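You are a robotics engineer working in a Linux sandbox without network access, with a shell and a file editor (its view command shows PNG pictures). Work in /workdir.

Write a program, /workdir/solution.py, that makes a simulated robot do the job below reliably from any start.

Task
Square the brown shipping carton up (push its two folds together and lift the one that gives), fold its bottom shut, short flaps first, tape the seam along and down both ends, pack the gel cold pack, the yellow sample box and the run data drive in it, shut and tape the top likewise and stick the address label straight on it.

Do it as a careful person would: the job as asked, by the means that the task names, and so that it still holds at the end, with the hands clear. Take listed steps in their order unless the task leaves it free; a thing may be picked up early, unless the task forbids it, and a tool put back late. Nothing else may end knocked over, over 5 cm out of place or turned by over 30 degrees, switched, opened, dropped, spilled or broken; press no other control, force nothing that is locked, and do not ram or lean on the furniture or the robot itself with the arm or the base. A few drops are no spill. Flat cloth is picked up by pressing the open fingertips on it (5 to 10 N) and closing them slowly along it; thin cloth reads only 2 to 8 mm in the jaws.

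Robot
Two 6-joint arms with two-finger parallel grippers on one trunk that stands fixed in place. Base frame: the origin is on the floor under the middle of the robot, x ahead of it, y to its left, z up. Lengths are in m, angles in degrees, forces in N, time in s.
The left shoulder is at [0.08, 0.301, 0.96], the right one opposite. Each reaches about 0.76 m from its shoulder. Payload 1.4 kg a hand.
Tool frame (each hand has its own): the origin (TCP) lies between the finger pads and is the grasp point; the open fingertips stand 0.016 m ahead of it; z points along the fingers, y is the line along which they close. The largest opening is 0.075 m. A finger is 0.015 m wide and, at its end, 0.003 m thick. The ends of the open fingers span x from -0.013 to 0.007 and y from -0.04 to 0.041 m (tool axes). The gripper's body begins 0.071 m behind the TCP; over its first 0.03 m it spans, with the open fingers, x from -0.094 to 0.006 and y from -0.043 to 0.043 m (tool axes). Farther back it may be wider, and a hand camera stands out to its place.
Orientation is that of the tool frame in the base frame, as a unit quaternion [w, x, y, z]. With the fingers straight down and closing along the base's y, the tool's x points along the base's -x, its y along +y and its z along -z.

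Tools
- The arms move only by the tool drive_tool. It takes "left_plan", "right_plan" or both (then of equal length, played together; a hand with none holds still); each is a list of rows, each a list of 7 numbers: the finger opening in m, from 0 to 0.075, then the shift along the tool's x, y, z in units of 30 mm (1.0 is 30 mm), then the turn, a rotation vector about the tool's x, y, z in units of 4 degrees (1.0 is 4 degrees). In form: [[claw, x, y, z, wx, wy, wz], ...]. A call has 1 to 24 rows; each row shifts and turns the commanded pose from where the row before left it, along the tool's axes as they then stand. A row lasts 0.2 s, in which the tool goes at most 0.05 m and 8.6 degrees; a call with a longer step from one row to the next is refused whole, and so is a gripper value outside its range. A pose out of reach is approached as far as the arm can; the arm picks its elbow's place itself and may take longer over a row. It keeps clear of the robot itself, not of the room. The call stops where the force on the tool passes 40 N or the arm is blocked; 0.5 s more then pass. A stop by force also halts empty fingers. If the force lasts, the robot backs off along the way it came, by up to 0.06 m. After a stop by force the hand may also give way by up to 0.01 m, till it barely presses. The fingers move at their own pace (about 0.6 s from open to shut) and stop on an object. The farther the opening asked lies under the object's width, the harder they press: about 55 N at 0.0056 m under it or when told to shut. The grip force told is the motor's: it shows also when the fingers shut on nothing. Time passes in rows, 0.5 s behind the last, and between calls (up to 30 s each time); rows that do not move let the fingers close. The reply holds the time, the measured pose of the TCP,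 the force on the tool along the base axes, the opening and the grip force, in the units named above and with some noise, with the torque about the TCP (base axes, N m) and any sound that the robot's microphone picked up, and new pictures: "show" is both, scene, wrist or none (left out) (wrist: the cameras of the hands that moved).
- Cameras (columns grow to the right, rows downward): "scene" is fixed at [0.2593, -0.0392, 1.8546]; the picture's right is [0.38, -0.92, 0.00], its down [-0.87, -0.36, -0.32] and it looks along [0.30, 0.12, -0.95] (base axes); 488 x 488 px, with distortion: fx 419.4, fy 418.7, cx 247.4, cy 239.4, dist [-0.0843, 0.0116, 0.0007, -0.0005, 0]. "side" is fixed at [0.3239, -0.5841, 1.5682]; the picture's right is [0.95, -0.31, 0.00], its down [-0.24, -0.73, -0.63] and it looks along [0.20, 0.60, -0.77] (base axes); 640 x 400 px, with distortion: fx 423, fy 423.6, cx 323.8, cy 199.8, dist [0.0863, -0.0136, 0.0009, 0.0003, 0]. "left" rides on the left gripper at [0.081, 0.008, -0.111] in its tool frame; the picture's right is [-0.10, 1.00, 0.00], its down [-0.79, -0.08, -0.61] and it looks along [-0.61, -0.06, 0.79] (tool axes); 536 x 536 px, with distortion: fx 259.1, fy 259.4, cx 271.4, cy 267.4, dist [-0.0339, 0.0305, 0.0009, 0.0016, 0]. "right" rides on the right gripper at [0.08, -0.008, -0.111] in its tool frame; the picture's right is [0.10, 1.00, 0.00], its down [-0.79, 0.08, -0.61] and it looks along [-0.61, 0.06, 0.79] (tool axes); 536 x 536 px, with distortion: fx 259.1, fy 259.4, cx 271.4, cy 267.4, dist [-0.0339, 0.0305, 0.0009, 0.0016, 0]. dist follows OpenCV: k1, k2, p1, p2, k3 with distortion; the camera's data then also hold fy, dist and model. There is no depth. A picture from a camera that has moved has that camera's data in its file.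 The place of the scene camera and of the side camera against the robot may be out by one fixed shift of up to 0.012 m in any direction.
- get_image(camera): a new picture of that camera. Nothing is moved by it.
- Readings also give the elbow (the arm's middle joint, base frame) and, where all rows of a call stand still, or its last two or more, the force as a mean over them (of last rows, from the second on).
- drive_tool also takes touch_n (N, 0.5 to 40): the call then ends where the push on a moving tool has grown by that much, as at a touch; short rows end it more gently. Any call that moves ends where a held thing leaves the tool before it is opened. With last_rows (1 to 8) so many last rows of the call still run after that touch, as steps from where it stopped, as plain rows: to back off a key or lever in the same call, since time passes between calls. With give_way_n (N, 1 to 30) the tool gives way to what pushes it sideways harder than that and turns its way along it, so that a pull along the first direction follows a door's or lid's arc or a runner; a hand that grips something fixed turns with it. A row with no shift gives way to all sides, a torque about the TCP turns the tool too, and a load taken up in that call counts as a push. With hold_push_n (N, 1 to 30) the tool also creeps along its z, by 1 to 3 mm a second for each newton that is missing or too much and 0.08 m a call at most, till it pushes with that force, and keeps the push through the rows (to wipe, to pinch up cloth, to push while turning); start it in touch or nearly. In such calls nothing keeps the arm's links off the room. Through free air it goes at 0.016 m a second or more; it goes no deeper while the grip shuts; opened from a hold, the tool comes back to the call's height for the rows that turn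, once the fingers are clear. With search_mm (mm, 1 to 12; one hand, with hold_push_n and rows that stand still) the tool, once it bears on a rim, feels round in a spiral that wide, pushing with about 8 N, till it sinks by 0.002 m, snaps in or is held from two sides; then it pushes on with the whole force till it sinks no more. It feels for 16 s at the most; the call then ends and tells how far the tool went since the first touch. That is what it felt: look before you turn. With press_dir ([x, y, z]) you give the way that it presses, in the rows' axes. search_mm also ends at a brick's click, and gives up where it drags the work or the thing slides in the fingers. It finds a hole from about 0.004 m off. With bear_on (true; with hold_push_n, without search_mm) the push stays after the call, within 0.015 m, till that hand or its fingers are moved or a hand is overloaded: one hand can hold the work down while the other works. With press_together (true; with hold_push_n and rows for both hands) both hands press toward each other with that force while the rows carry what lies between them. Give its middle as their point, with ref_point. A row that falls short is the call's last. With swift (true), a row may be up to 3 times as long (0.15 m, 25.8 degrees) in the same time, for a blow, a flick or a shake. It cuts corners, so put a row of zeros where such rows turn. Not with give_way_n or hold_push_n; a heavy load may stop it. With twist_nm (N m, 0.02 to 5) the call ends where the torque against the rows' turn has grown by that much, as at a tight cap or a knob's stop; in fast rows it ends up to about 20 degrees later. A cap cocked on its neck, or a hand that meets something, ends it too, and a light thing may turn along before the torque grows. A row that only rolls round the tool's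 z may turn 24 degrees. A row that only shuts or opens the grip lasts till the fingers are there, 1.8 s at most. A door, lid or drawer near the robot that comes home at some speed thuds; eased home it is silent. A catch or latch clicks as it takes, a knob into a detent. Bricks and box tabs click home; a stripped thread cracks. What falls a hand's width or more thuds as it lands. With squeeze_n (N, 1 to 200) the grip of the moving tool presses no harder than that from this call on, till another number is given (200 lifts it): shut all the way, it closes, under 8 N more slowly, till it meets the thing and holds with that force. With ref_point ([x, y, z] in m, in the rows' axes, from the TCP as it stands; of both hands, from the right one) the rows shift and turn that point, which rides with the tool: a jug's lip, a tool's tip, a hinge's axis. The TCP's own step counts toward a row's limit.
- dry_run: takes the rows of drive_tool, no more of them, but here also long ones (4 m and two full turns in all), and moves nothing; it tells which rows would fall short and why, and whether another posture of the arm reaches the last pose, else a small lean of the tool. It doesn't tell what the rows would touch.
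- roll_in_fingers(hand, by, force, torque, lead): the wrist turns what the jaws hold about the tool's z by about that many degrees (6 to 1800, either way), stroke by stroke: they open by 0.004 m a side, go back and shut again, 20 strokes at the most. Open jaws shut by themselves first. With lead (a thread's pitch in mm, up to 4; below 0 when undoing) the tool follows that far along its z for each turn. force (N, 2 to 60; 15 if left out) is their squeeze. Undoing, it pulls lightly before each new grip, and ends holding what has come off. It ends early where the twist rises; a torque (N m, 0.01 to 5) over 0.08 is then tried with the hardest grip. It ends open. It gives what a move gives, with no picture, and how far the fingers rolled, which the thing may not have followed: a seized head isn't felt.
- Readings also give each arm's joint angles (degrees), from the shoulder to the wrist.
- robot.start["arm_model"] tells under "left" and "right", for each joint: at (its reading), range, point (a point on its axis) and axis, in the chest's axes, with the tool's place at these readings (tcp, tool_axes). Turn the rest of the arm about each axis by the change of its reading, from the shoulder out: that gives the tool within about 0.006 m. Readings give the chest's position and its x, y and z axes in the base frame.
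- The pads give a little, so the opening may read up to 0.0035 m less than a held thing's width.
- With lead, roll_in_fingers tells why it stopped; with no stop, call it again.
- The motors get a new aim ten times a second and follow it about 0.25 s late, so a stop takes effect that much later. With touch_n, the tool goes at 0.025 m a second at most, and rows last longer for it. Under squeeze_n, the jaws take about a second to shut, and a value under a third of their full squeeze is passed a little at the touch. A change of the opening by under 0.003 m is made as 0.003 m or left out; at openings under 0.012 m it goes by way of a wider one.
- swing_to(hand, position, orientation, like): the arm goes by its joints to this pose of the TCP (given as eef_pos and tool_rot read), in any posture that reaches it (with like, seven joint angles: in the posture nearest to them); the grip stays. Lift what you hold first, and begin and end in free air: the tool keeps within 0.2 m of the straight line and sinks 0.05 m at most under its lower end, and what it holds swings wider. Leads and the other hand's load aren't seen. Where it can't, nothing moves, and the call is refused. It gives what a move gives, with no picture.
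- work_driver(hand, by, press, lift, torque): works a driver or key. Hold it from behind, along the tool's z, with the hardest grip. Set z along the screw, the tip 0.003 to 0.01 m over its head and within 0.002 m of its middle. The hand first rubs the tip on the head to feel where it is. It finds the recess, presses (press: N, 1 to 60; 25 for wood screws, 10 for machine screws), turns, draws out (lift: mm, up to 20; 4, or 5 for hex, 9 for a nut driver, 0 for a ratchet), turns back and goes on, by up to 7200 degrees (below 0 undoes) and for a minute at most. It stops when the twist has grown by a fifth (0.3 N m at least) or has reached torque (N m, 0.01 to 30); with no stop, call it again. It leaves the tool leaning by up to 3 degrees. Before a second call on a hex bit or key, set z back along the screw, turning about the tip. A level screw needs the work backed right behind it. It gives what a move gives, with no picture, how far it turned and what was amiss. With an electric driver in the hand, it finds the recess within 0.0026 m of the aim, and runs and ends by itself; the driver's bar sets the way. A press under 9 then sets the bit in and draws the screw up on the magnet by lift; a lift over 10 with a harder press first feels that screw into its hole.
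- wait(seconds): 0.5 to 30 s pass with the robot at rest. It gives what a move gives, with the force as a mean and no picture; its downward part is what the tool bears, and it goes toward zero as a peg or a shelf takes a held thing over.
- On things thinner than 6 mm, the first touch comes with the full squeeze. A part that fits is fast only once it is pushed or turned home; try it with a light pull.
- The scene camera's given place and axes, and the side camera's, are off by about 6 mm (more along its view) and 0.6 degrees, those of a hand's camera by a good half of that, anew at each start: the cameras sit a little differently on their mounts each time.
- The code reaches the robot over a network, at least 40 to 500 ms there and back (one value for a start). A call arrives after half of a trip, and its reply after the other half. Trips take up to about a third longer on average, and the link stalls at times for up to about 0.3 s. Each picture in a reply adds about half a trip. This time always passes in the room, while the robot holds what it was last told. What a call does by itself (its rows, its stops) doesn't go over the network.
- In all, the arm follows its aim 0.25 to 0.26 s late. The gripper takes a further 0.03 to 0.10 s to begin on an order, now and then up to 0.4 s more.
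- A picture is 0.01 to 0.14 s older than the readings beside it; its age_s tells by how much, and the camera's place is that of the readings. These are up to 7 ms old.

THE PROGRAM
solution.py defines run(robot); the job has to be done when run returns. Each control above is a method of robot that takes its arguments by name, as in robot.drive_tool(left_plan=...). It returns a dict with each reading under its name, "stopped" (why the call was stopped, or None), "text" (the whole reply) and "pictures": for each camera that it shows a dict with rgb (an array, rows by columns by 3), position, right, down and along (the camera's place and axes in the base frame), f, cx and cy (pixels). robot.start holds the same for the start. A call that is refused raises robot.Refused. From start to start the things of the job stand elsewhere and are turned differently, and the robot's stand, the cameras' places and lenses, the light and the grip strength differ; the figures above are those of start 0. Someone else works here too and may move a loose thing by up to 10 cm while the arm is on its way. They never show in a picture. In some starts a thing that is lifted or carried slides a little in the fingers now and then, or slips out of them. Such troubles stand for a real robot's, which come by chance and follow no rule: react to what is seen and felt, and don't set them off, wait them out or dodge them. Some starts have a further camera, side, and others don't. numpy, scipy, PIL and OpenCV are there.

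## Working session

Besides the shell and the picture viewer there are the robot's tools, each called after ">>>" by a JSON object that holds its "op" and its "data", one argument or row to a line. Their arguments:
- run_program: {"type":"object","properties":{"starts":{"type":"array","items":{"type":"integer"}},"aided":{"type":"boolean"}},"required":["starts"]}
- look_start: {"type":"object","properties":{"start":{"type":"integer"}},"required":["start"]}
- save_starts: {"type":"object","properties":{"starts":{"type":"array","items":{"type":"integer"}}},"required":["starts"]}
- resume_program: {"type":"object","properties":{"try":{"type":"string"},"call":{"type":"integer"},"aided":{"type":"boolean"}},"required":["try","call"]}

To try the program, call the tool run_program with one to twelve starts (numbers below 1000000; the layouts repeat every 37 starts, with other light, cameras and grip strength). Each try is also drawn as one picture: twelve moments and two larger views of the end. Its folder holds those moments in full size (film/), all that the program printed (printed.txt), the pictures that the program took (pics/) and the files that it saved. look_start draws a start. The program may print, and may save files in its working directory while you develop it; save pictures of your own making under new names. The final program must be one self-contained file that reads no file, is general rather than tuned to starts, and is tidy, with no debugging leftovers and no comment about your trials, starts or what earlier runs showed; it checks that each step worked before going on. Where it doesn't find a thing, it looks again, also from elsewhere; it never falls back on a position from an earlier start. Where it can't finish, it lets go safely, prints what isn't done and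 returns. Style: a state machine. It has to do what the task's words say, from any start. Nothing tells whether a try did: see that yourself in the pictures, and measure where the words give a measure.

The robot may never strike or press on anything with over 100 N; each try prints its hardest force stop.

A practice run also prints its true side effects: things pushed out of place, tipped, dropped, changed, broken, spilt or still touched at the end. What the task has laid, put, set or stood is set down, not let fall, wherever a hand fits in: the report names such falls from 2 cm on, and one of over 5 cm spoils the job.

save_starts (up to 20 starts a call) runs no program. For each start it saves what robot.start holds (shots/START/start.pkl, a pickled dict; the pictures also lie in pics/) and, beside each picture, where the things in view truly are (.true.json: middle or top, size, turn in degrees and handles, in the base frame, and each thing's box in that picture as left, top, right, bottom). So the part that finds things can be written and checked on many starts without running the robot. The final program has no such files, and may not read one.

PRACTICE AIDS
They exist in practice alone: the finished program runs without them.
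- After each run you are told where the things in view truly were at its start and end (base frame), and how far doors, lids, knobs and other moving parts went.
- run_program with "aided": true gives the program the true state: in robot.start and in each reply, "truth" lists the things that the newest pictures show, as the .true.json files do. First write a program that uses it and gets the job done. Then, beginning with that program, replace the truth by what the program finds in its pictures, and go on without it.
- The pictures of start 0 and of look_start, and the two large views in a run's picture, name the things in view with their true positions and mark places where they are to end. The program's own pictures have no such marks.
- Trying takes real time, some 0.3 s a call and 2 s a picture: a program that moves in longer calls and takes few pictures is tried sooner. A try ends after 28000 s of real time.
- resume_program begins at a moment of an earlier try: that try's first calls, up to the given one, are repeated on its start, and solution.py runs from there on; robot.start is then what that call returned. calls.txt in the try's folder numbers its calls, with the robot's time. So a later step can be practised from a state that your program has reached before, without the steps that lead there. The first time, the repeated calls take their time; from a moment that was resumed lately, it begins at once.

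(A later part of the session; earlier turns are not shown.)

```bash
cd /workdir && cat src/see.py src/things.py
```

```text
def on_table(x):
    return pose((x[0], x[1], TABLE), rz(x[2]))


def spot(T):
    return vec(T[0, 3], T[1, 3], heading(T[:3, 0]))


def showing(views, colour, points):
    """For each point, how much of a colour the pictures show there, and how many of them show the point."""
    total = count = 0
    for view in views:
        uv, seen = view.project(points)
        total, count = total + seen * view.like(colour)[view.index(uv)], count + seen
    return (total + 0.1) / (count + 0.3), count


def search(views, marks, centre, span, grain):
    """The spot on the table within a span round a centre where a thing's marks best meet their colours."""
    random, grain = np.random.default_rng(0), vec(grain[0], *grain)
    X = centre + span * random.uniform(-1, 1, (int(np.prod(2 * np.asarray(span) / grain + 1)) + 100, 3))
    for shrink in (0.7, 0.5, 0.3, 0.15, 0.07, 0):
        R, places = spins(2, X[:, 2]).transpose(0, 2, 1), X[:, None] * (1, 1, 0) + TABLE * UP
        shares = [showing(views, colour, points @ R + places)[0].mean(1) for colour, points in marks]
        score = np.exp(np.log(shares).mean(0))
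        best = X[np.argsort(-score)[:30]]
        X = np.vstack([best, np.repeat(best, 12, 0) + random.normal(0, shrink, (360, 3)) * grain])
    return best[0], score.max()


def outline(polygons, count=8):
    """Samples along the sides of polygons: for each the point, one a little along and one a little inside."""
    sides = (np.roll(polygons, -1, 1) - polygons)[:, :, None]
    count = max(1, 4 * count // polygons.shape[1])
    p = polygons[:, :, None] + sides * ((np.arange(count) + 0.5) / count)[:, None]
    return np.stack([p, p + 0.01 * sides, p + 0.01 * (polygons.mean(1)[:, None, None] - p)], 3).reshape(-1, 3, 3)


def find_edges(view, T, colour, polygons, reach):
    """Where a colour ends near the silhouette of polygons: which samples, their pixels, normals and weights."""
    uv, seen = view.project(outline(polygons), T)
    normal = (uv[:, 1] - uv[:, 0])[:, ::-1] * (1, -1)
    normal *= -np.sign(((uv[:, 2] - uv[:, 0]) * normal).sum(1, keepdims=True))
    normal /= np.linalg.norm(normal, axis=1, keepdims=True) + 1e-9
    which = np.flatnonzero(seen[:, 0] & ~view.cover(polygons, T)[view.index(uv[:, 0] + 2.2 * normal)])
    uv, normal, t = uv[which, 0], normal[which], np.arange(-reach - 3, reach + 4)
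    if not len(which):
        return which, uv, normal, np.zeros(0)
    grid = (uv[:, None] + normal[:, None] * t[:, None]).astype(np.float32)
    strip = cv2.remap(view.rgb, grid[..., 0], grid[..., 1], cv2.INTER_LINEAR, borderMode=cv2.BORDER_REPLICATE)
    like, slope = likeness(strip, colour), np.linalg.norm(np.gradient(strip.astype(float), axis=1), axis=2)
    contrast = np.maximum((like[:, :-6] + like[:, 1:-5]) / 2 - np.minimum(like[:, 5:-1], like[:, 6:]), 0)
    score = contrast * slope[:, 3:-3] * np.exp(-0.7 * (t[3:-3] / reach) ** 2) * view.clear[view.index(grid[:, 6:])]
    rows, best = np.arange(len(uv)), score.argmax(1)
    before, peak, after = (slope[rows, best + k] for k in (2, 3, 4))
    shift = best - reach + np.clip((after - before) / (2 * np.maximum(2 * peak - before - after, 1e-3)), -1, 1)
    weight = (contrast[rows, best] > 0.25) * np.clip(score[rows, best] / 8 - 0.2, 0, 1)
    return which, uv + normal * shift[:, None], normal, weight


def fit_edges(scene, x, spread, reaches):
    """Bend unknowns, each within about its spread, till silhouettes lie on the pictures' edges.

    scene(x) lists (view, its pose, colour, polygons). Gives the unknowns, the doubt left in each, and the share of
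    the visible silhouettes that lies on an edge.
    """
    middle, spread = np.array(x, float), np.asarray(spread, float)
    x = middle.copy()

    def misses(x):
        return np.concatenate([((view.project(outline(polygons)[which, 0], T)[0] - pixels) * normal).sum(1)
                               for (view, T, _, polygons), (which, pixels, normal, _) in zip(scene(x), found)])

    for reach in reaches:
        found = [find_edges(*entry, reach) for entry in scene(x)]
        weight, miss = np.concatenate([edges[3] for edges in found]), misses(x)
        J = np.column_stack([misses(x + d) - miss for d in np.diag(spread * 1e-3)]) * 1e3
        step, scale = np.zeros(len(x)), max(1.0, reach / 5)
        for _ in range(6):
            w = weight / (scale ** 2 + (miss + J @ step) ** 2) / 3
            step = np.linalg.solve(J.T * w @ J + np.eye(len(x)), (middle - x) / spread - J.T * w @ miss)
        x, miss = x + step * spread, miss + J @ step
    doubt = np.sqrt(np.diag(np.linalg.inv(J.T * w @ J + np.eye(len(x))))) * spread
    return x, doubt, ((weight > 0) & (np.abs(miss) < 2.5)).sum() / max(len(miss), 1)


def find(views, thing, centre, span):
    """The frame on the table of a thing that lies within a span round a spot, or None."""
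    x, score = search(views, thing.marks, centre, span, thing.grain)
    x, doubt, share = fit_edges(lambda x: [(view, view.T, colour, apply(on_table(x), polygons))
                                           for view in views for colour, polygons in thing.parts],
                                x, (0.01, 0.01, 6), (9, 8, 5, 4, 3))
    find.last = x, score, doubt, share #D
    return on_table(x) if score > thing.least and share > 0.3 else None


# What a thing looks like in its frame on the table: points with their colours, polygons whose silhouette is the
# border of a colour, how finely (m, degrees) it has to be searched for, and the least score that counts as found.
Thing = namedtuple("Thing", "marks parts grain least")


def rectangle(x0, x1, y0, y1, z):
    return np.array([[(x0, y0, z), (x1, y0, z), (x1, y1, z), (x0, y1, z)]])


def plate(length, width, z):
    return rectangle(-length / 2, length / 2, -width / 2, width / 2, z)


def disc(x, y, z, radius):
    return np.array([[(x + radius * cos(a), y + radius * sin(a), z) for a in range(0, 360, 18)]])


def prism(top, foot):
    """The upright faces under a polygon."""
    a, b = top[0], np.roll(top[0], -1, 0)
    return np.stack([a, b, b * (1, 1, 0) + foot * UP, a * (1, 1, 0) + foot * UP], 1)


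def solid(top, foot):
    return np.concatenate([top, prism(top, foot)])


def around(polygons, count=4):
    return outline(polygons, count)[:, 0]


def flat_carton():
    """The frame is that of the front wall, which lies underneath; the left wall and the back wall lie on top."""
    panels = np.concatenate([rectangle(-0.051, 0.051, -0.291, -0.05, 0), rectangle(-0.051, 0.051, -0.05, 0.121, 0),
                             rectangle(-0.1372, 0.1372, -0.2876, -0.0527, 0), rectangle(-0.1335, 0.1335, -0.0472, 0.1173, 0)])
    panels[..., 2] = 0.0137 - 0.035 * np.maximum(panels[..., 1] + 0.05, 0)
    marks = [("lit card", around(rectangle(-0.12, 0.12, -0.275, 0.105, 0.012), 8)),
             ("lit card", around(rectangle(-0.06, 0.06, -0.2, 0.03, 0.012))),
             ("plain", around(rectangle(-0.16, 0.16, -0.31, 0.14, 0.005), 8))]
    return Thing(marks, [("lit card", panels)], (0.03, 12), 0.6)


def labelled_block(colour, length, width, height):
    top = BOARD + height
    marks = [(colour, around(plate(length - 0.014, width - 0.01, top))), ("white", around(plate(0.62 * length, 0.028, top), 3)),
             ("grey", around(plate(length + 0.04, width + 0.025, BOARD), 3))]
    parts = [("white", plate(0.71 * length, 0.0375, top + 0.001)), (colour, solid(plate(length - 0.004, width - 0.002, top), BOARD))]
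    return Thing(marks, parts, (0.012, 20), 0.5)


def tape_gun():
    """The frame lies under the middle of the handle, with x toward the nose."""
    hub, handle = disc(0.13, 0.027, 0.0595, 0.0375), rectangle(-0.059, 0.069, -0.01, 0.01, 0.0505)
    marks = [("blue", around(disc(0.13, 0.027, 0.059, 0.027))), ("orange", around(disc(0.13, 0.027, 0.058, 0.046))),
             ("blue", around(rectangle(-0.05, 0.06, -0.004, 0.004, 0.05)))]
    return Thing(marks, [("blue", hub), ("blue", solid(handle, 0.019))], (0.015, 12), 0.5)


def label_on_feeder():
    marks = [("white", around(rectangle(0.012, 0.05, -0.032, 0.032, LABEL_HEIGHT))),
             ("white", around(plate(0.107, 0.069, LABEL_HEIGHT))),
             ("blue", around(rectangle(-0.009, 0.001, -0.028, 0.028, LABEL_HEIGHT))),
             ("dark", around(rectangle(-0.015, 0.07, -0.048, 0.048, LABEL_HEIGHT))[:12])]
    return Thing(marks, [("white", plate(0.114, 0.076, LABEL_HEIGHT))], (0.01, 15), 0.45)


def leaflet():
    """The frame lies at the middle of the foot of the printed face, which leans back along x."""
    def face(inset):
        height = np.array([inset, 0.265 - inset, 0.265 - inset, inset])
        return np.column_stack([height * LEAN, vec(-1, -1, 1, 1) * (0.21 - inset), height])[None]

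    marks = [("paper", around(face(0.008), 6)), ("dark", around(rectangle(-0.02, -0.008, -0.23, 0.23, 0), 6))]
    return Thing(marks, [("paper", face(0))], (0.015, 6), 0.5)


BOARD, LABEL_HEIGHT, LEAN = 0.005, 0.081, 0.54
SIZES = {"gel cold pack": vec(0.115, 0.056, 0.024), "yellow sample box": vec(0.085, 0.056, 0.04),
         "run data drive": vec(0.11, 0.054, 0.018)}
THINGS = {name: labelled_block(colour, *SIZES[name]) for name, colour in zip(SIZES, ("blue", "yellow", "dark"))}
THINGS.update({"flat carton": flat_carton(), "tape gun": tape_gun(), "address label": label_on_feeder(), "leaflet": leaflet()})

# Blocks (middle, size) that fill each thing, in its frame.
BULK = {name: [((0, 0, BOARD + size[2] / 2), size)] for name, size in SIZES.items()}
BULK["flat carton"] = [((0, -0.085, 0.007), (0.274, 0.412, 0.014))]
BULK["tape gun"] = [((0.005, 0, 0.034), (0.13, 0.024, 0.035)), ((0.13, 0.027, 0.034), (0.1, 0.1, 0.058)),
                    ((0.21, -0.02, 0.034), (0.08, 0.05, 0.058))]
BULK["address label"] = [((0.026, 0, 0.042), (0.12, 0.12, 0.078)), ((0, 0, LABEL_HEIGHT), (0.114, 0.076, 0.002))]
BULK["leaflet"] = [((0.1 + 0.012 * i, 0, 0.022 + 0.044 * i), (0.19 - 0.024 * i, 0.42, 0.044)) for i in range(6)]
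```

```bash
cd /workdir && cat src/eyes.py src/bench.py src/dev.py; cat lib.py mock.py
```

```text
def base_per_zero(side):
    """The arms read true with their fingers straight down, so errors of the joints' zeros come with one of the base."""
    places = [(vec(0.06, 0.3 * SIGN[side], z) + rz(a) @ vec(r, 0, 0), aim(a, 0))
              for a in (-40, 0, 40) for r in (0.25, 0.35, 0.45) for z in (0.78, 0.92)]
    Q = ik_rows(side, np.array([pose(p, R) for p, R in places]), AS_READ)[0]
    tips = np.array([arm_points(side, Q, 1e-4 * row)[4][:, :3, 3].ravel() for row in np.eye(13, 12)])
    J = (tips[:12] - tips[12]).T
    return -np.linalg.lstsq(J[:, :6], J[:, 6:], rcond=None)[0]


class Eyes:
    """Takes pictures, each with the true place of its camera and with the arms masked out."""

    def __init__(self, arms):
        self.arms, start = arms, arms.robot.start
        self.fixed = [name for name in start["pictures"] if name not in SIDES]
        self.mount = {name: np.zeros(6) for name in [*self.fixed, *SIDES]}

    def look(self, *names):
        arms, views = self.arms, []
        for name in names:
            joints = arms.joints(name) if name in SIDES else None
            view = Camera(arms.call("get_image", camera=name)["pictures"][name], name, joints)
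            view.T = view.place(self.mount[name])
            for side in SIDES:
                centres, radii = arms.balls(side)
                view.hide(centres[0], radii + (0.001 if side == name else 0.006))
            views.append(view)
        return views

    def overview(self, *hands):
        return self.look(*self.fixed, *hands)

    def viewpoints(self, side, point, distances):
        """Tool poses from which a hand's camera looks down on a point, and the ways in which it looks."""
        ways = ATTITUDES @ vec(-sin(19), 0, cos(19))
        R, ways = ATTITUDES[ways[:, 2] < -0.3], ways[ways[:, 2] < -0.3]
        T = poses(point - ways * np.resize(distances, len(R))[:, None] - R @ hand_balls(0)[-2, :3], R)
        good = rate(self.arms.room, side, [T], 0.075, others=[self.arms.balls(other_side(side))], touch=()) > 0.7
        return T[good], ways[good]

    def lookout(self, side, point, distance, swerve=0.0, dip=60.0):
        """A tool pose that shows a point from the arm's own side, or from so many degrees round it."""
        wanted = rz(heading(point - vec(0.06, 0.3 * SIGN[side], 0)) + swerve) @ vec(cos(dip), 0, -sin(dip))
        T, ways = self.viewpoints(side, point, distance)
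        if not len(T):
            return self.arms.at(side)
        return T[np.argmax(ways @ wanted - np.abs(ik_rows(side, T)[0][:, 5]) / 600)]

    def tour(self, side, point, count):
        """Pictures of a point from postures that differ as much as may be."""
        T, ways = self.viewpoints(side, point, np.random.default_rng(0).uniform(0.32, 0.42, 97))
        T = T[ways[:, 2] < -0.6]
        Q = ik_rows(side, np.concatenate([self.arms.at(side)[None], T]))[0] * vec(1.5, 1.5, 1, 1, 1, 0.6)
        chosen, views, last = [0], [], 0
        for _ in range(count):
            chosen.append(np.linalg.norm(Q[:, None] - Q[chosen], axis=2).min(1).argmax())
        for _ in range(count):
            chosen.remove(last)
            last = min(chosen, key=lambda i: np.abs(Q[i] - Q[last]).max())
            self.arms.go({side: T[last - 1]})
            views += self.look(side)
        return views

    def calibrate(self, views, carton):
        """Learn the faults of the arms and the seats of all cameras from pictures of the flat carton."""
        names, (colour, panels), coupling = list(self.mount), THINGS["flat carton"].parts[0], both(base_per_zero)
        spread = [0.015, 0.015, 1.5] + [0.002, 0.002, 0.002, 0.3, 0.3, 0.2, 0.5, 0.8, 0.6, 2.5, 1.5, 1.5] * 2
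        for name in names:
            spread += [0.003, 0.003, 0.006, 0.35, 0.35, 0.35] if name in SIDES else [0.008, 0.008, 0.012, 0.5, 0.5, 0.5]

        def unpack(x):
            faults = {side: v + np.r_[coupling[side] @ v[6:], np.zeros(6)] for side, v in zip(SIDES, x[3:27].reshape(2, 12))}
            return faults, dict(zip(names, x[27:].reshape(-1, 6)))

        def scene(x):
            (faults, mount), polygons = unpack(x), apply(on_table(x), panels)
            return [(view, view.place(mount[view.name], faults.get(view.name)), colour, polygons) for view in views]

        x, _, share = fit_edges(scene, np.r_[spot(carton), np.zeros(len(spread) - 3)], spread, (45, 30, 16, 8, 4, 4))
        if share > 0.7:
            faults, self.mount = unpack(x)
            FAULTS.update(faults)
            for view in views:
                view.T = view.place(self.mount[view.name])
        self.last = x, share; log('calibration', share, x[:3], *FAULTS.values()) #D
        return share > 0.7


class Bench:
    """The arms, the cameras and what is known of the things on the table."""

    def __init__(self, robot):
        FAULTS.update(both(lambda side: np.zeros(12)))
        self.room = Room()
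        self.arms = Arms(robot, self.room)
        self.eyes = Eyes(self.arms)
        self.places = {}
        self.room.put("table", pose((0.7, 0, TABLE - 0.05)), (1.1, 2, 0.1))
        self.room.put("unseen low", pose((0.7, 0, TABLE)), (1, 2, 0.2))
        self.room.put("unseen far", pose((1.1, 0, TABLE)), (1, 2, 0.56))

    def note(self, name, F):
        self.places[name] = F
        self.room.swap(name, [(F @ pose(middle), size) for middle, size in BULK[name]])

    def stand_aside(self, *sides):
        self.arms.go({side: pose((0.2, 0.52 * SIGN[side], 1.02), aim(60 * SIGN[side], 10)) for side in sides})

    def look_at(self, point, sides, distance, swerve=0.0, dip=60.0):
        self.arms.go({side: self.eyes.lookout(side, point, distance, -swerve * SIGN[side], dip) for side in sides})
        return self.eyes.look(*sides)

    def calibrate(self):
        """Find the flat carton and measure the arms and cameras against it."""
        for swerve in (0, 25, -20):
            views = self.look_at(vec(0.45, 0.05, TABLE), SIDES, 0.45, swerve)
            self.stand_aside(*SIDES)
            before = self.eyes.overview()
            sightings = (find(some, THINGS["flat carton"], vec(0.45, 0.1, 0), vec(0.25, 0.3, 70))
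                         for some in (before, views[:1], views[1:]))
            carton = next((F for F in sightings if F is not None), None)
            if carton is None:
                continue
            for side in SIDES:
                views += self.eyes.tour(side, apply(carton, (0, -0.085, 0.01)), 6)
                self.stand_aside(side)
            after = self.eyes.overview()
            again = find(after, THINGS["flat carton"], spot(carton), vec(0.12, 0.12, 30))
            log('carton', spot(carton), again is not None and spot(again)) #D
            if (again is None or np.abs(again - carton)[:2, 3].max() < 0.006) and self.eyes.calibrate(views + after, carton):
                return views + after
        raise GiveUp("the flat carton wasn't seen well enough")

    def survey(self):
        views = self.calibrate()
        areas = [(["flat carton"], SIDES, vec(0.45, 0.1, 0), vec(0.25, 0.3, 70)),
                 (["leaflet"], SIDES, vec(0.7, 0.1, 0), vec(0.2, 0.3, 35)),
                 (list(SIZES), ["left"], vec(0.45, 0.5, 0), vec(0.3, 0.3, 90)),
                 (["tape gun", "address label"], ["right"], vec(0.42, -0.36, 0), vec(0.27, 0.3, 50))]
        for names, sides, centre, span in areas:
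            for swerve, dip in ((0, 70), (35, 60), (-35, 60)):
                near = self.look_at(vec(*centre[:2], TABLE), sides, 0.48, swerve, dip)
                for name in names:
                    F = find(views[-len(self.eyes.fixed):] + near, THINGS[name], centre, span)
                    self.told(name, F) #D
                    if F is not None:
                        self.note(name, F)
                names = [name for name in names if name not in self.places]
                if not names:
                    break


import pickle, time, base64, zlib, traceback
from PIL import Image
LOG = open('log.txt', 'w'); DEV = dict(n=0, pic=0, T={}, fresh={})
def log(*a):
    print(*[np.round(x, 3).tolist() if isinstance(x, np.ndarray) else (round(float(x), 3) if isinstance(x, (float, np.floating)) else x) for x in a], file=LOG, flush=True)
_call = Arms.call
def call(s, name, **a):
    try: r = _call(s, name, **a)
    except s.robot.Refused as e: log('  >>refused', name, str(e)[:150]); raise
    DEV['n'] += 1
    for t in r.get('truth', []): k = t['name'].replace('brown shipping carton ', ''); DEV['T'][k] = t; DEV['fresh'][k] = DEV['n']
    extra = [l for l in r['text'].split('\n') if not l.startswith(('time', 'left_', 'right_', 'chest', 'stops so')) and 'allow a turn' not in l and l != 'heard: rip']
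    if extra and name != 'get_image': log('  >>#%d' % DEV['n'], [e[:200] for e in extra])
    for c, p in (r.get('pictures') or {}).items():
        DEV['pic'] += 1; f = 'p%03d_%s' % (DEV['pic'], c); Image.fromarray(p['rgb']).save(f + '.png', compress_level=1)
        pickle.dump(dict({k: v for k, v in p.items() if k != 'rgb'}, r={k: v for k, v in s.reply.items() if k not in ('pictures', 'arm_model')}, T=DEV['T'], fresh=DEV['fresh'], n=DEV['n'], state=DEV.get('state'), faults=FAULTS, mount=DEV['job'].eyes.mount, load=s.room.load), open(f + '.pkl', 'wb'))
    return r
Arms.call = call
def true_spot(n):
    T = DEV['T']; k = {'flat carton': 'brown shipping carton', 'tape gun': 'blue tape gun', 'leaflet': 'carton leaflet'}.get(n, n)
    if k not in T or DEV['fresh'][k] < DEV['n'] - 4: return None
    t = T[k]
    if n == 'tape gun': return vec(*t['handles'][0][:2], heading(np.array(t['centre']) - t['handles'][0]) - 10.5)
    x = vec(*t['centre'][:2], t['yaw'] + (0 if n in SIZES else 90))
    return spot(on_table(x) @ pose((-0.091, 0, 0))) if n == 'leaflet' else x
def told(s, n, F):
    x, score, doubt, share = find.last; t = true_spot(n); e = None if t is None else vec(*(x - t)[:2] * 1000, wrap(x[2] - t[2], 180)).round()
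    log('!! find' if F is None or (e is not None and np.abs(e).max() > 7) else 'find', n, 'p%d' % DEV['pic'], x, 'err', e, round(float(score), 2), round(float(share), 2), F is not None)
Bench.told = told
import os
def log(*a): pass
for f in ('kin','cam','room','rig','touch','see','things','eyes','x1'): exec(open('/workdir/src/%s.py'%f).read())
import pickle,glob,json
np.set_printoptions(precision=3,suppress=True,linewidth=200)
def pk(run,i): return pickle.load(open(glob.glob(f'/workdir/runs/{run}*/p{int(i):03d}_*.pkl')[0],'rb'))
from tab import truth
def start(s): return pickle.load(open(f'/workdir/shots/{s}/start.pkl','rb'))
def grid_img(ims,cols,name='a'):
    h=max(i.shape[0] for i in ims); w=max(i.shape[1] for i in ims)
    ims=[cv2.copyMakeBorder(np.ascontiguousarray(i),0,h-i.shape[0]+1,0,w-i.shape[1]+1,0) for i in ims]
    while len(ims)%cols: ims.append(ims[0]*0)
    cv2.imwrite(f'/workdir/v/{name}.png',np.vstack([np.hstack(ims[i:i+cols]) for i in range(0,len(ims),cols)])[...,::-1])
def tag(im,t): im=np.ascontiguousarray(im); cv2.putText(im,str(t),(3,14),0,.5,(255,255,0),1); return im
def cam(run,i):
    d=pk(run,i); f=glob.glob(f'/workdir/runs/{run}*/p{int(i):03d}_*.png')[0]; d['rgb']=cv2.imread(f)[...,::-1].copy(); return Camera(d),d
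def cuboid(T,size):
    P=apply(T,np.array([(x,y,z) for x in(-.5,.5) for y in(-.5,.5) for z in(-.5,.5)])*size)
    return [(P[i],P[j]) for i in range(8) for j in range(i) if bin(i^j).count('1')==1]
def draw(im,c,segs,col=(255,0,0),k=1,T=None):
    for a,b in segs:
        uv,ok=c.project(np.linspace(a,b,8),T)
        for i in range(7):
            if ok[i] and ok[i+1]: cv2.line(im,tuple((((uv[i]+.5)*k-.5)*16).astype(int)),tuple((((uv[i+1]+.5)*k-.5)*16).astype(int)),col,1,cv2.LINE_AA,4)
    return im
def flat_frame(T):
    g=lambda n:T.get('brown shipping carton '+n,T.get(n))
    c=np.array(T['brown shipping carton']['centre']); w=g('back wall')
    yaw=heading(c-w['pivot'])-90 if w else T['brown shipping carton']['yaw']+90
    return pose(vec(*c[:2],0.74),rz(yaw))
def gun_frame(T):
    t=T['blue tape gun']; return pose(t['handles'][0], rz(heading(np.array(t['centre']) - t['handles'][0]) - 10.5))
def sample(c,P,image=None):
    uv,seen=c.project(P); uv=uv.astype(np.float32); return cv2.remap(c.rgb if image is None else image,uv[...,0],uv[...,1],cv2.INTER_LINEAR),seen
def start_views(s,names=('scene','side'),room=Room()):
    st=start(s); V=[]
    for n in names:
        c=Camera(st['pictures'][n],n)
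        for k in SIDES:
            b=room.balls(k,ik(k,read_pose(st,k),AS_READ)[0],.075); c.hide(b[0][0],b[1]+.004)
        V.append(c)
    return V
def polys(im,c,P,col=(255,0,0),k=1,T=None): return draw(im,c,[(p[i-1],p[i]) for p in P for i in range(len(p))],col,k,T)
def true_spot(T,n):
    if n=='flat carton': return spot(flat_frame(T)) if 'brown shipping carton' in T else None
    if n=='tape gun': return spot(gun_frame(T)) if 'blue tape gun' in T else None
    if n in T: return vec(*T[n]['centre'][:2],T[n]['yaw']+90*(n=='address label'))
def run_views(run,ids=None,room=Room()):
    V=[]
    for f in sorted(glob.glob(f'/workdir/runs/{run}/p[0-9]*.pkl') or glob.glob(f'/workdir/runs/{run}_*/p[0-9]*.pkl')):
        i=int(f.split('/')[-1][1:4]); n=f.split('_')[-1][:-4]
        if ids is not None and i not in ids: continue
        d=pickle.load(open(f,'rb')); d['rgb']=cv2.imread(f[:-3]+'png')[...,::-1].copy(); q=both(lambda k:ik(k,read_pose(d['r'],k),AS_READ)[0])
        c=Camera(d,n,q.get(n)); c.i=i; c.d=d
        if 'faults' in d: FAULTS.update(d['faults']); c.T=c.place(d['mount'][n]); room.load=d['load']
        for k in SIDES: b=room.balls(k,q[k],d['r'][k+'_grip_width']); c.hide(b[0][0],b[1]+(.001 if k==n else .006))
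        V.append(c)
    return V
def bare_eyes(names=('scene','side')):
    e=Eyes.__new__(Eyes); e.fixed=list(names); e.mount={n:np.zeros(6) for n in (*names,*SIDES)}; FAULTS.update(both(lambda k:np.zeros(12))); return e
"""perfect-tracking stand-in: only to check reach and syntax before a real try"""
import sys,os,pickle,glob,json,importlib.util,numpy as np
from tab import truth
from scipy.spatial.transform import Rotation as Ro
arg=sys.argv[1]
if arg.isdigit():
    st=pickle.load(open(f'shots/{arg}/start.pkl','rb')); st['truth']=list(truth(int(arg)).values())
else:
    d=pickle.load(open(arg,'rb')); st=dict(d['r']); st['truth']=list(d['T'].values()); st['pictures']=pickle.load(open('shots/0/start.pkl','rb'))['pictures']
src=open('solution.py').read()
os.makedirs('/tmp/mk',exist_ok=True); os.chdir('/tmp/mk')
S={'__name__':'s'}; exec(compile(src,'solution.py','exec'),S)
if 'SAVED' in S:
    st['truth']=list(S['SAVED']['T'].values())
    for k in ('left','right'):
        T=np.array(S['SAVED'][k][0]); x,y,z,w=Ro.from_matrix(T[:3,:3]).as_quat(); st[k+'_eef_pos']=list(T[:3,3]); st[k+'_tool_rot']=[w,x,y,z]; st[k+'_joint angles']=list(np.insert(S['ik'](k,T,S['AS_READ'])[0],2,0)); st[k+'_grip_width']=S['SAVED'][k][1]
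class R:
    class Refused(Exception): pass
    start=st
    def __init__(s): s.T={k:S['read_pose'](st,k) for k in ('left','right')}; s.t=0; s.w={'left':.075,'right':.075}
    def rep(s):
        r=dict(st); r.pop('truth',0); r['text']='time'; r['time']=round(s.t,1); r['stopped']=None; r['pictures']={}
        for k,T in s.T.items():
            x,y,z,w=Ro.from_matrix(T[:3,:3]).as_quat(); r[k+'_eef_pos']=list(T[:3,3]); r[k+'_tool_rot']=[w,x,y,z]
            r[k+'_joint angles']=list(np.insert(S['ik'](k,T,S['AS_READ'])[0],2,0)); r[k+'_grip_width']=s.w[k]
        return r
    def drive_tool(s,**kw):
        for k in s.T:
            for row in kw.get(k+'_plan',[]):
                assert np.linalg.norm(row[1:4])*.03<=.05 and (np.linalg.norm(row[4:])*4<=8.6), row
                s.T[k]=s.T[k]@S['pose'](np.array(row[1:4])*.03,Ro.from_rotvec(np.radians(np.array(row[4:])*4)).as_matrix()); s.w[k]=row[0]
        s.t+=.7+.2*len(kw.get('left_plan') or kw.get('right_plan'))
        return s.rep()
    def get_image(s,camera): r=s.rep(); r['pictures']={camera:st['pictures'][camera]}; return r
    def swing_to(s,**k): return s.rep()
    def dry_run(s,**k): return s.rep()
    def wait(s,seconds): return s.rep()
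rr=R()
try: S['run'](rr)
except Exception:
    import traceback; print(traceback.format_exc()[-600:])
print('sim time',round(rr.t))
L=open('log.txt').read().split('\n')
print('\n'.join(l for l in L if '!!' in l or len(sys.argv)>2) or 'ok')
```

View /workdir/start0/pics/000_scene.png

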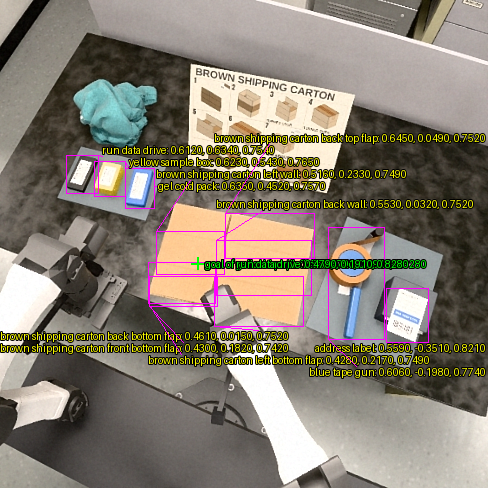

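```bash
cd /workdir && cat old/x0.py old/x1.py old/x2.py
```

```text
import json, pickle, time
from PIL import Image
LOG = open('log.txt', 'w')
def log(*a):
    print(*[np.round(x, 3).tolist() if isinstance(x, np.ndarray) else (round(float(x), 3) if isinstance(x, float) else x) for x in a], file=LOG, flush=True)

class Rig(Arms):
    """Arms with logging and the truth"""
    def __init__(s, robot, room=None):
        Arms.__init__(s, robot, room or Room()); s.n = 0; s.npic = 0; s.T = {}
        if 'SAVED' in globals():
            s.n = SAVED['n']; s.T = SAVED['T']; s.unsure = set(SIDES)
            for k in SIDES: s.told[k] = s.sent[k] = np.array(SAVED[k][0]); s.claw[k] = SAVED[k][1]
        s.take(s.reply)
    def take(s, r):
        for t in r.get('truth', []): s.T[t['name'].replace('brown shipping carton ', '')] = t
    def call(s, name, **a):
        r = Arms.call(s, name, **a); s.n += 1; s.take(r)
        extra = [l for l in r['text'].split('\n') if not l.startswith(('time', 'left_', 'right_', 'chest', 'stops so')) and 'allow a turn' not in l]
        if extra and name != 'get_image': log('  >>#%d' % s.n, [e[:200] for e in extra])
        for c, p in (r.get('pictures') or {}).items():
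            s.npic += 1; Image.fromarray(p['rgb']).save('p%03d_%s.png' % (s.npic, c))
            pickle.dump(dict({k: v for k, v in p.items() if k != 'rgb'}, r={k: v for k, v in s.reply.items() if k not in ('pictures', 'arm_model')}, T=s.T, cmd=s.told, n=s.n), open('p%03d_%s.pkl' % (s.npic, c), 'wb'))
        return r
    def play(s, paths, **kw):
        for k, p in paths.items():
            m = [ik(k, T)[1] for T in p]
            if min(m) < 0: log('!! margin #%d' % (s.n + 1), k, float(min(m)), ik(k, p[int(np.argmin(m))])[0].round())
        return Arms.play(s, paths, **kw)
    def stat(s, tag='', sides=SIDES):
        log(tag, '#%d' % s.n, *[x for k in sides for x in (k[0], s.at(k)[:3, 3], 'F', s.force(k).round(), 'w', s.width(k))])
    def pic(s, *cams):
        return [s.call('get_image', camera=c)['pictures'][c] for c in cams]
    def box(s, tag=''):
        T = s.T; c = T.get('brown shipping carton', {})
        f = lambda n: T[n]['now'] if n in T else None
        log('  BOX', tag, '#%d' % s.n, c.get('centre'), c.get('yaw'), c.get('tilt'), 'wall', s.ang(), 'bot', [f(n + ' bottom flap') for n in ('left', 'right', 'front', 'back')], 'top', [f(n + ' top flap') for n in ('left', 'right', 'front', 'back')])
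    def ang(s): return round(180 - s.T['back wall']['now'], 1)
    def lying(s):
        w = s.T['back wall']; R = rz(heading(-np.array(w['axis'])))
        return pose(vec(*w['centre'][:2], 0.74) + 0.17 * cos(s.ang()) * R[:, 1], R)
    def boxframe(s):
        """centre of the squared box: x toward the top flaps, y toward the left wall, z toward the back wall"""
        w = s.T['back wall']; X = -unit(w['axis']); d = np.array(w['centre']) - w['pivot']; Y = unit(d - X * (d @ X))
        if 'back bottom flap' in s.T: Y = -unit(s.T['back bottom flap']['axis']) if abs(np.array(s.T['back bottom flap']['axis']) @ Y) > 0.998 else Y
        R = axes(np.cross(X, Y), X); return pose(np.array(w['centre']) - R @ vec(0, 0.085 * cos(s.ang()) * -1, 0.087), R)
    def standing(s):
        t = s.T['inside']; return pose(vec(*t['top'][:2], 0.74), rz(wrap(t['yaw'] + 90 - 20, 180) + 20))
    def B(s, z=0.1355): return s.standing() @ pose((0, 0, z))
    def att(s, touches):
        R, v = attitudes(s, touches); log('!! att' if v < 0.3 else 'att', float(v), *[x for k in SIDES for x in (k[0], R[k][:, 2].round(2), R[k][:, 0].round(2))]); return R
    def assume(s, B): s.T['inside'] = dict(top=B[:3, 3].tolist(), yaw=heading(B[:3, 0]) - 90)
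    def gun(s):
        t = s.T['blue tape gun']; return pose(t['handles'][0], rz(heading(np.array(t['centre']) - t['handles'][0]) - 10.5))
    def mark(s, tag):
        s.hold(0.5); log('MARK', tag, s.n)
        open('mark_%s.json' % tag, 'w').write(repr(dict({k: (s.sent[k].round(6).tolist(), s.claw[k]) for k in SIDES}, n=s.n, T=s.T)))
    def furnish(s):
        r = s.room; T = s.T
        r.put('table', pose((0.7, 0, 0.69)), (1.0, 2, 0.1))
        for n, t in T.items():
            if 'size' in t and 'centre' in t and 'carton' not in n and 'gun' not in n and 'board' not in n: r.put(n, pose(t['centre'], rz(t['yaw'])), t['size'])
        if 'address label' in T:
            t = T['address label']; r.put('feeder', pose(vec(*t['centre'][:2], 0.782), rz(t['yaw'] + 90)) @ pose((0.026, 0, 0)), (0.12, 0.12, 0.075))
        if 'carton leaflet' in T:
            t = T['carton leaflet']; P = pose(vec(*t['centre'][:2], 0.74), rz(t['yaw'] + 90))
            for i in range(3): r.put('leaflet%d' % i, P @ pose((0.03 * i, 0, 0.044 + 0.088 * i)), (0.19 - 0.06 * i, 0.42, 0.088))
        if 'blue tape gun' in T and T['blue tape gun']['centre'][2] < 0.79:
            G = s.gun(); r.put('gun handle', G, (0.13, 0.024, 0.035)); r.put('gun roll', G @ pose((0.127, 0.026, 0)), (0.1, 0.1, 0.058)); r.put('gun nose', G @ pose((0.21, -0.02, 0)), (0.08, 0.05, 0.058))
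        else: r.drop('gun')

CAM = {'left': pose([0.081, 0.008, -0.111], axes([-0.61, -0.06, 0.79], [-0.10, 1.0, 0])), 'right': pose([0.08, -0.008, -0.111], axes([-0.61, 0.06, 0.79], [0.10, 1.0, 0]))}

GUN_BALLS = np.array([(-0.045, 0, 0, 0.022), (0, 0, 0, 0.02), (0.05, 0, 0, 0.025), (0.19, -0.008, 0, 0.034), (0.228, -0.028, 0.011, 0.019), (0.228, -0.028, -0.011, 0.019)]
                     + [(0.127 + 0.025 * cos(a), 0.026 + 0.025 * sin(a), 0, 0.035) for a in range(0, 360, 72)])
NATURAL = pose((0.012, 0, -0.008), axes([0, 0, -1], [-1, 0, 0]))
REVERSED = pose((0.03, 0, -0.008), axes([0, 0, -1], [1, 0, 0]))
ROLLER = vec(0.235, -0.033, 0)
def holding(g, grasp):
    if grasp is None: return g.carry('right')
    b = inv(grasp); g.carry('right', np.column_stack([apply(b, GUN_BALLS[:, :3]), GUN_BALLS[:, 3]]), 4.3, apply(b, (0.11, 0.005, 0)), apply(b, ROLLER) if grasp is REVERSED else TIP)
def take_gun(g, grasp):
    G = g.gun(); g.furnish(); g.claw['right'] = 0.06
    g.go(dict(right=moved(G @ grasp, (0, 0, 0.07)))); g.settle(dict(right=moved(G @ grasp, (0, 0, 0.04)))); g.settle(dict(right=G @ grasp))
    g.grip('right', 0, squeeze_n=200); g.stat('shut', ['right']); g.room.drop('gun')
    holding(g, grasp)
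    g.move(dict(right=moved(G @ grasp, (0, 0, 0.08))), step=0.015); log('lifted off by', g.left_over(dict(right=moved(G @ grasp, (0, 0, 0.08))))['right'])
def put_gun(g, grasp, G):
    g.go(dict(right=moved(G @ grasp, (0, 0, 0.08)))); g.settle(dict(right=moved(G @ grasp, (0, 0, 0.025)))); log('trim', g.trim['right']); g.move(dict(right=moved(G @ grasp, (0, 0, -0.005))), step=0.008)
    holding(g, None); g.trim['right'] *= 0; g.move(dict(right=g.at('right')), step=0.008); g.grip('right', 0.06); g.move(dict(right=moved(g.at('right'), (0, 0, 0.09))))
def gun_at(B, y, z, psi, x=0.0):
    """tool pose with the roller's middle at (x, y, z) of the box frame"""
    G = pose((x, y, z), rx(-psi) @ axes([-1, 0, 0], [0, 0, -1])) @ pose(-ROLLER)
    return B @ G @ REVERSED
TOP = 0.0525
def hold_pose(B, y, z, pitch=30): return Touch(apply(B, (0, y, TOP + z)), UP).pose(B[:3, :3] @ aim(-90, pitch))
def view(g, side, point, along, d):
    T = np.tile(np.eye(4), (len(ATTITUDES), 1, 1)); T[:, :3, :3] = ATTITUDES
    T[:, :3, 3] = point - ATTITUDES @ apply(CAM[side], (0, 0, d)); like = ATTITUDES @ CAM[side][:3, 2] @ unit(along); T, like = T[like > 0.6], like[like > 0.6]
    v = rate(g.room, side, [T], 0.075, None, [g.balls(other_side(side))]); i = np.argmax(np.minimum(v, 1) + 2 * like); log('view', float(v[i]), float(like[i]))
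    g.go({side: T[i]}); g.pic(side)

TABLE = 0.74
def pick(g, name, side='left'):
    t = g.T[name]; c = np.array(t['centre']); size = t['size']; g.room.drop(name)
    opts = np.array([(p, tl, r) for p in range(-60, 61, 10) for tl in (0, 5, -5, 10, -10, 15, -15) for r in (0, 180)], float)
    R = np.array([rz(t['yaw']) @ rx(tl) @ aim(0, p, r) for p, tl, r in opts])
    low = (np.array([(x, y, 0.016) for x in (-0.013, 0.007) for y in (-0.04, 0.04)]) @ R.transpose(0, 2, 1))[..., 2].min(1)
    P = np.tile(c, (len(R), 1)); P[:, 2] = np.maximum(c[2] + 0.004, c[2] - size[2] / 2 + 0.004 - low)
    v = rate(g.room, side, [poses(P + 0.02 * UP, R), poses(P + 0.07 * UP, R)], 0.075, None, [g.balls(other_side(side))] * 2)
    i = np.argmax(np.minimum(v, 0.4) * 3 - np.abs(opts[:, 0]) / 80 - np.abs(opts[:, 1]) / 20 + 0.02 * np.einsum('nij,ij->n', R, g.told[side][:3, :3])); T = pose(P[i], R[i]); log('pick', name, opts[i], float(v[i]))
    g.room.put(name, pose(c, rz(t['yaw'])), size); g.claw[side] = 0.075
    g.go({side: moved(T, 0.07 * UP)}); g.settle({side: moved(T, 0.05 * UP)}); g.pic(side); g.move({side: T}, step=0.012); g.room.drop(name)
    g.grip(side, 0, squeeze_n=12); g.hold(0.5); log('width', g.width(side), g.reply[side + '_finger_force'])
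    I = inv(T) @ pose(c, rz(t['yaw']) @ rx(opts[i, 1]))
    g.carry(side, [(*apply(I, (x, 0, 0)), 0.03) for x in (-0.035, 0, 0.035)], 1.0); g.move({side: moved(T, 0.07 * UP)}, step=0.012); g.pic(side); log('up', g.width(side), g.T[name]['centre'], g.T[name]['tilt'], g.at(side)[:3, 3])
    return I, P[i, 2] - (c[2] - size[2] / 2)
def place(g, name, B, I, height, across, floor, side='left'):
    opts = np.array([(h, p, tl, p2, tl2) for h in (90, -90) for p in range(-15, 16, 5) for tl in range(-12, 13, 4) for p2 in range(-30, 31, 15) for tl2 in (-15, 0, 15)], float)
    ori = lambda h, p, tl: B[:3, :3] @ rz(h) @ rx(tl) @ aim(0, p)
    end = vec(*apply(B, (across, 0, 0))[:2], TABLE + 0.007 + floor + height); top = vec(*apply(B, (across / 2, 0, 0))[:2], TABLE + 0.25)
    S = [poses(end + (top - end) * t, np.array([ori(h, p + p2 * t * t, tl + tl2 * t * t) for h, p, tl, p2, tl2 in opts])) for t in (1, 0.75, 0.5, 0.25, 0)]
    room = Room(); room.swap('carton', carton_blocks(B, legs=0)); v = rate(room, side, S, 0.066, None, [g.balls(other_side(side))] * 5, touch=())
    level = np.degrees(np.arccos(np.clip((S[-1] @ I)[:, 2, 2], -1, 1))); i = np.argmax(np.minimum(v, 0.6) - level / 60 - np.abs(opts[:, 3:]).sum(1) / 500); log('place', opts[i], float(v[i]), level[i])
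    def show(tag): g.pic(side, 'scene'); t = g.T[name]; log(tag, '#%d' % g.n, apply(inv(B), t['centre']), t['tilt'], t['foot_top_z'], apply(inv(B), g.at(side)[:3, 3]), g.spring(side)[0].round(), g.width(side), apply(inv(B), g.T['inside']['top']))
    g.room.swap('carton', carton_blocks(B, legs=0)); g.go({side: S[0][i]}); g.settle({side: S[0][i]}); show('over')
    g.move({side: [s[i] for s in S[1:4]]}, step=0.015); show('in')
    g.move({side: [S[4][i], (S[4][i], -2 * UP)]}, step=0.008); show('down')
    g.carry(side); g.move({side: g.at(side)}); g.grip(side, 0.068, squeeze_n=200); show('open')
    g.move({side: [s[i] for s in S[3::-1]]}); show('out')
def fold(g, B, K, rest, start, end, legs, limit=16):
    def bl(a):
        fl = [rest] * 4
        for k in SIDES: fl[K[k]] = a
        return carton_blocks(B, fl, legs)
    P = lambda k, a: on_flap(B, K[k], a, np.interp(a, [0, 30, 90, 130], [0.064, 0.062, 0.058, 0.05]), 0, bl(a), 0.3 * min(a, 120))
    R = g.att(both(lambda k: [P(k, start).off(0.025)] + [P(k, a) for a in np.linspace(start, min(end, 125), 3)]))
    g.room.swap('carton', bl(start)); g.claw = both(lambda k: 0.0)
    g.go(both(lambda k: P(k, start).off(0.025).pose(R[k]))); g.settle(both(lambda k: P(k, start).off(0.012).pose(R[k])))
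    for a in range(start + 15, end + 1, 15):
        for i in range(3):
            e = g.push(both(lambda k: P(k, a).pose(R[k])), both(lambda k: -P(k, a).normal), 0, limit)
            g.pic('scene'); log(a, *[x for k in SIDES for x in (e[k], (B[:3, :3].T @ g.spring(k)[0]).round())], [g.T[n + (' bottom' if legs else ' top') + ' flap']['now'] for n in ('left', 'right', 'front', 'back')], apply(inv(B), g.T['inside']['top'])[:2])
            if max(e.values()) < 0.008: break
    g.pic('side')
    g.move(both(lambda k: [P(k, a).off(0.005).pose(R[k]) for a in np.linspace(end, 0.55 * end, 4)] + [P(k, 0.55 * end).off(0.035).pose(R[k])])); g.pic('scene', 'side'); g.box('free')
```

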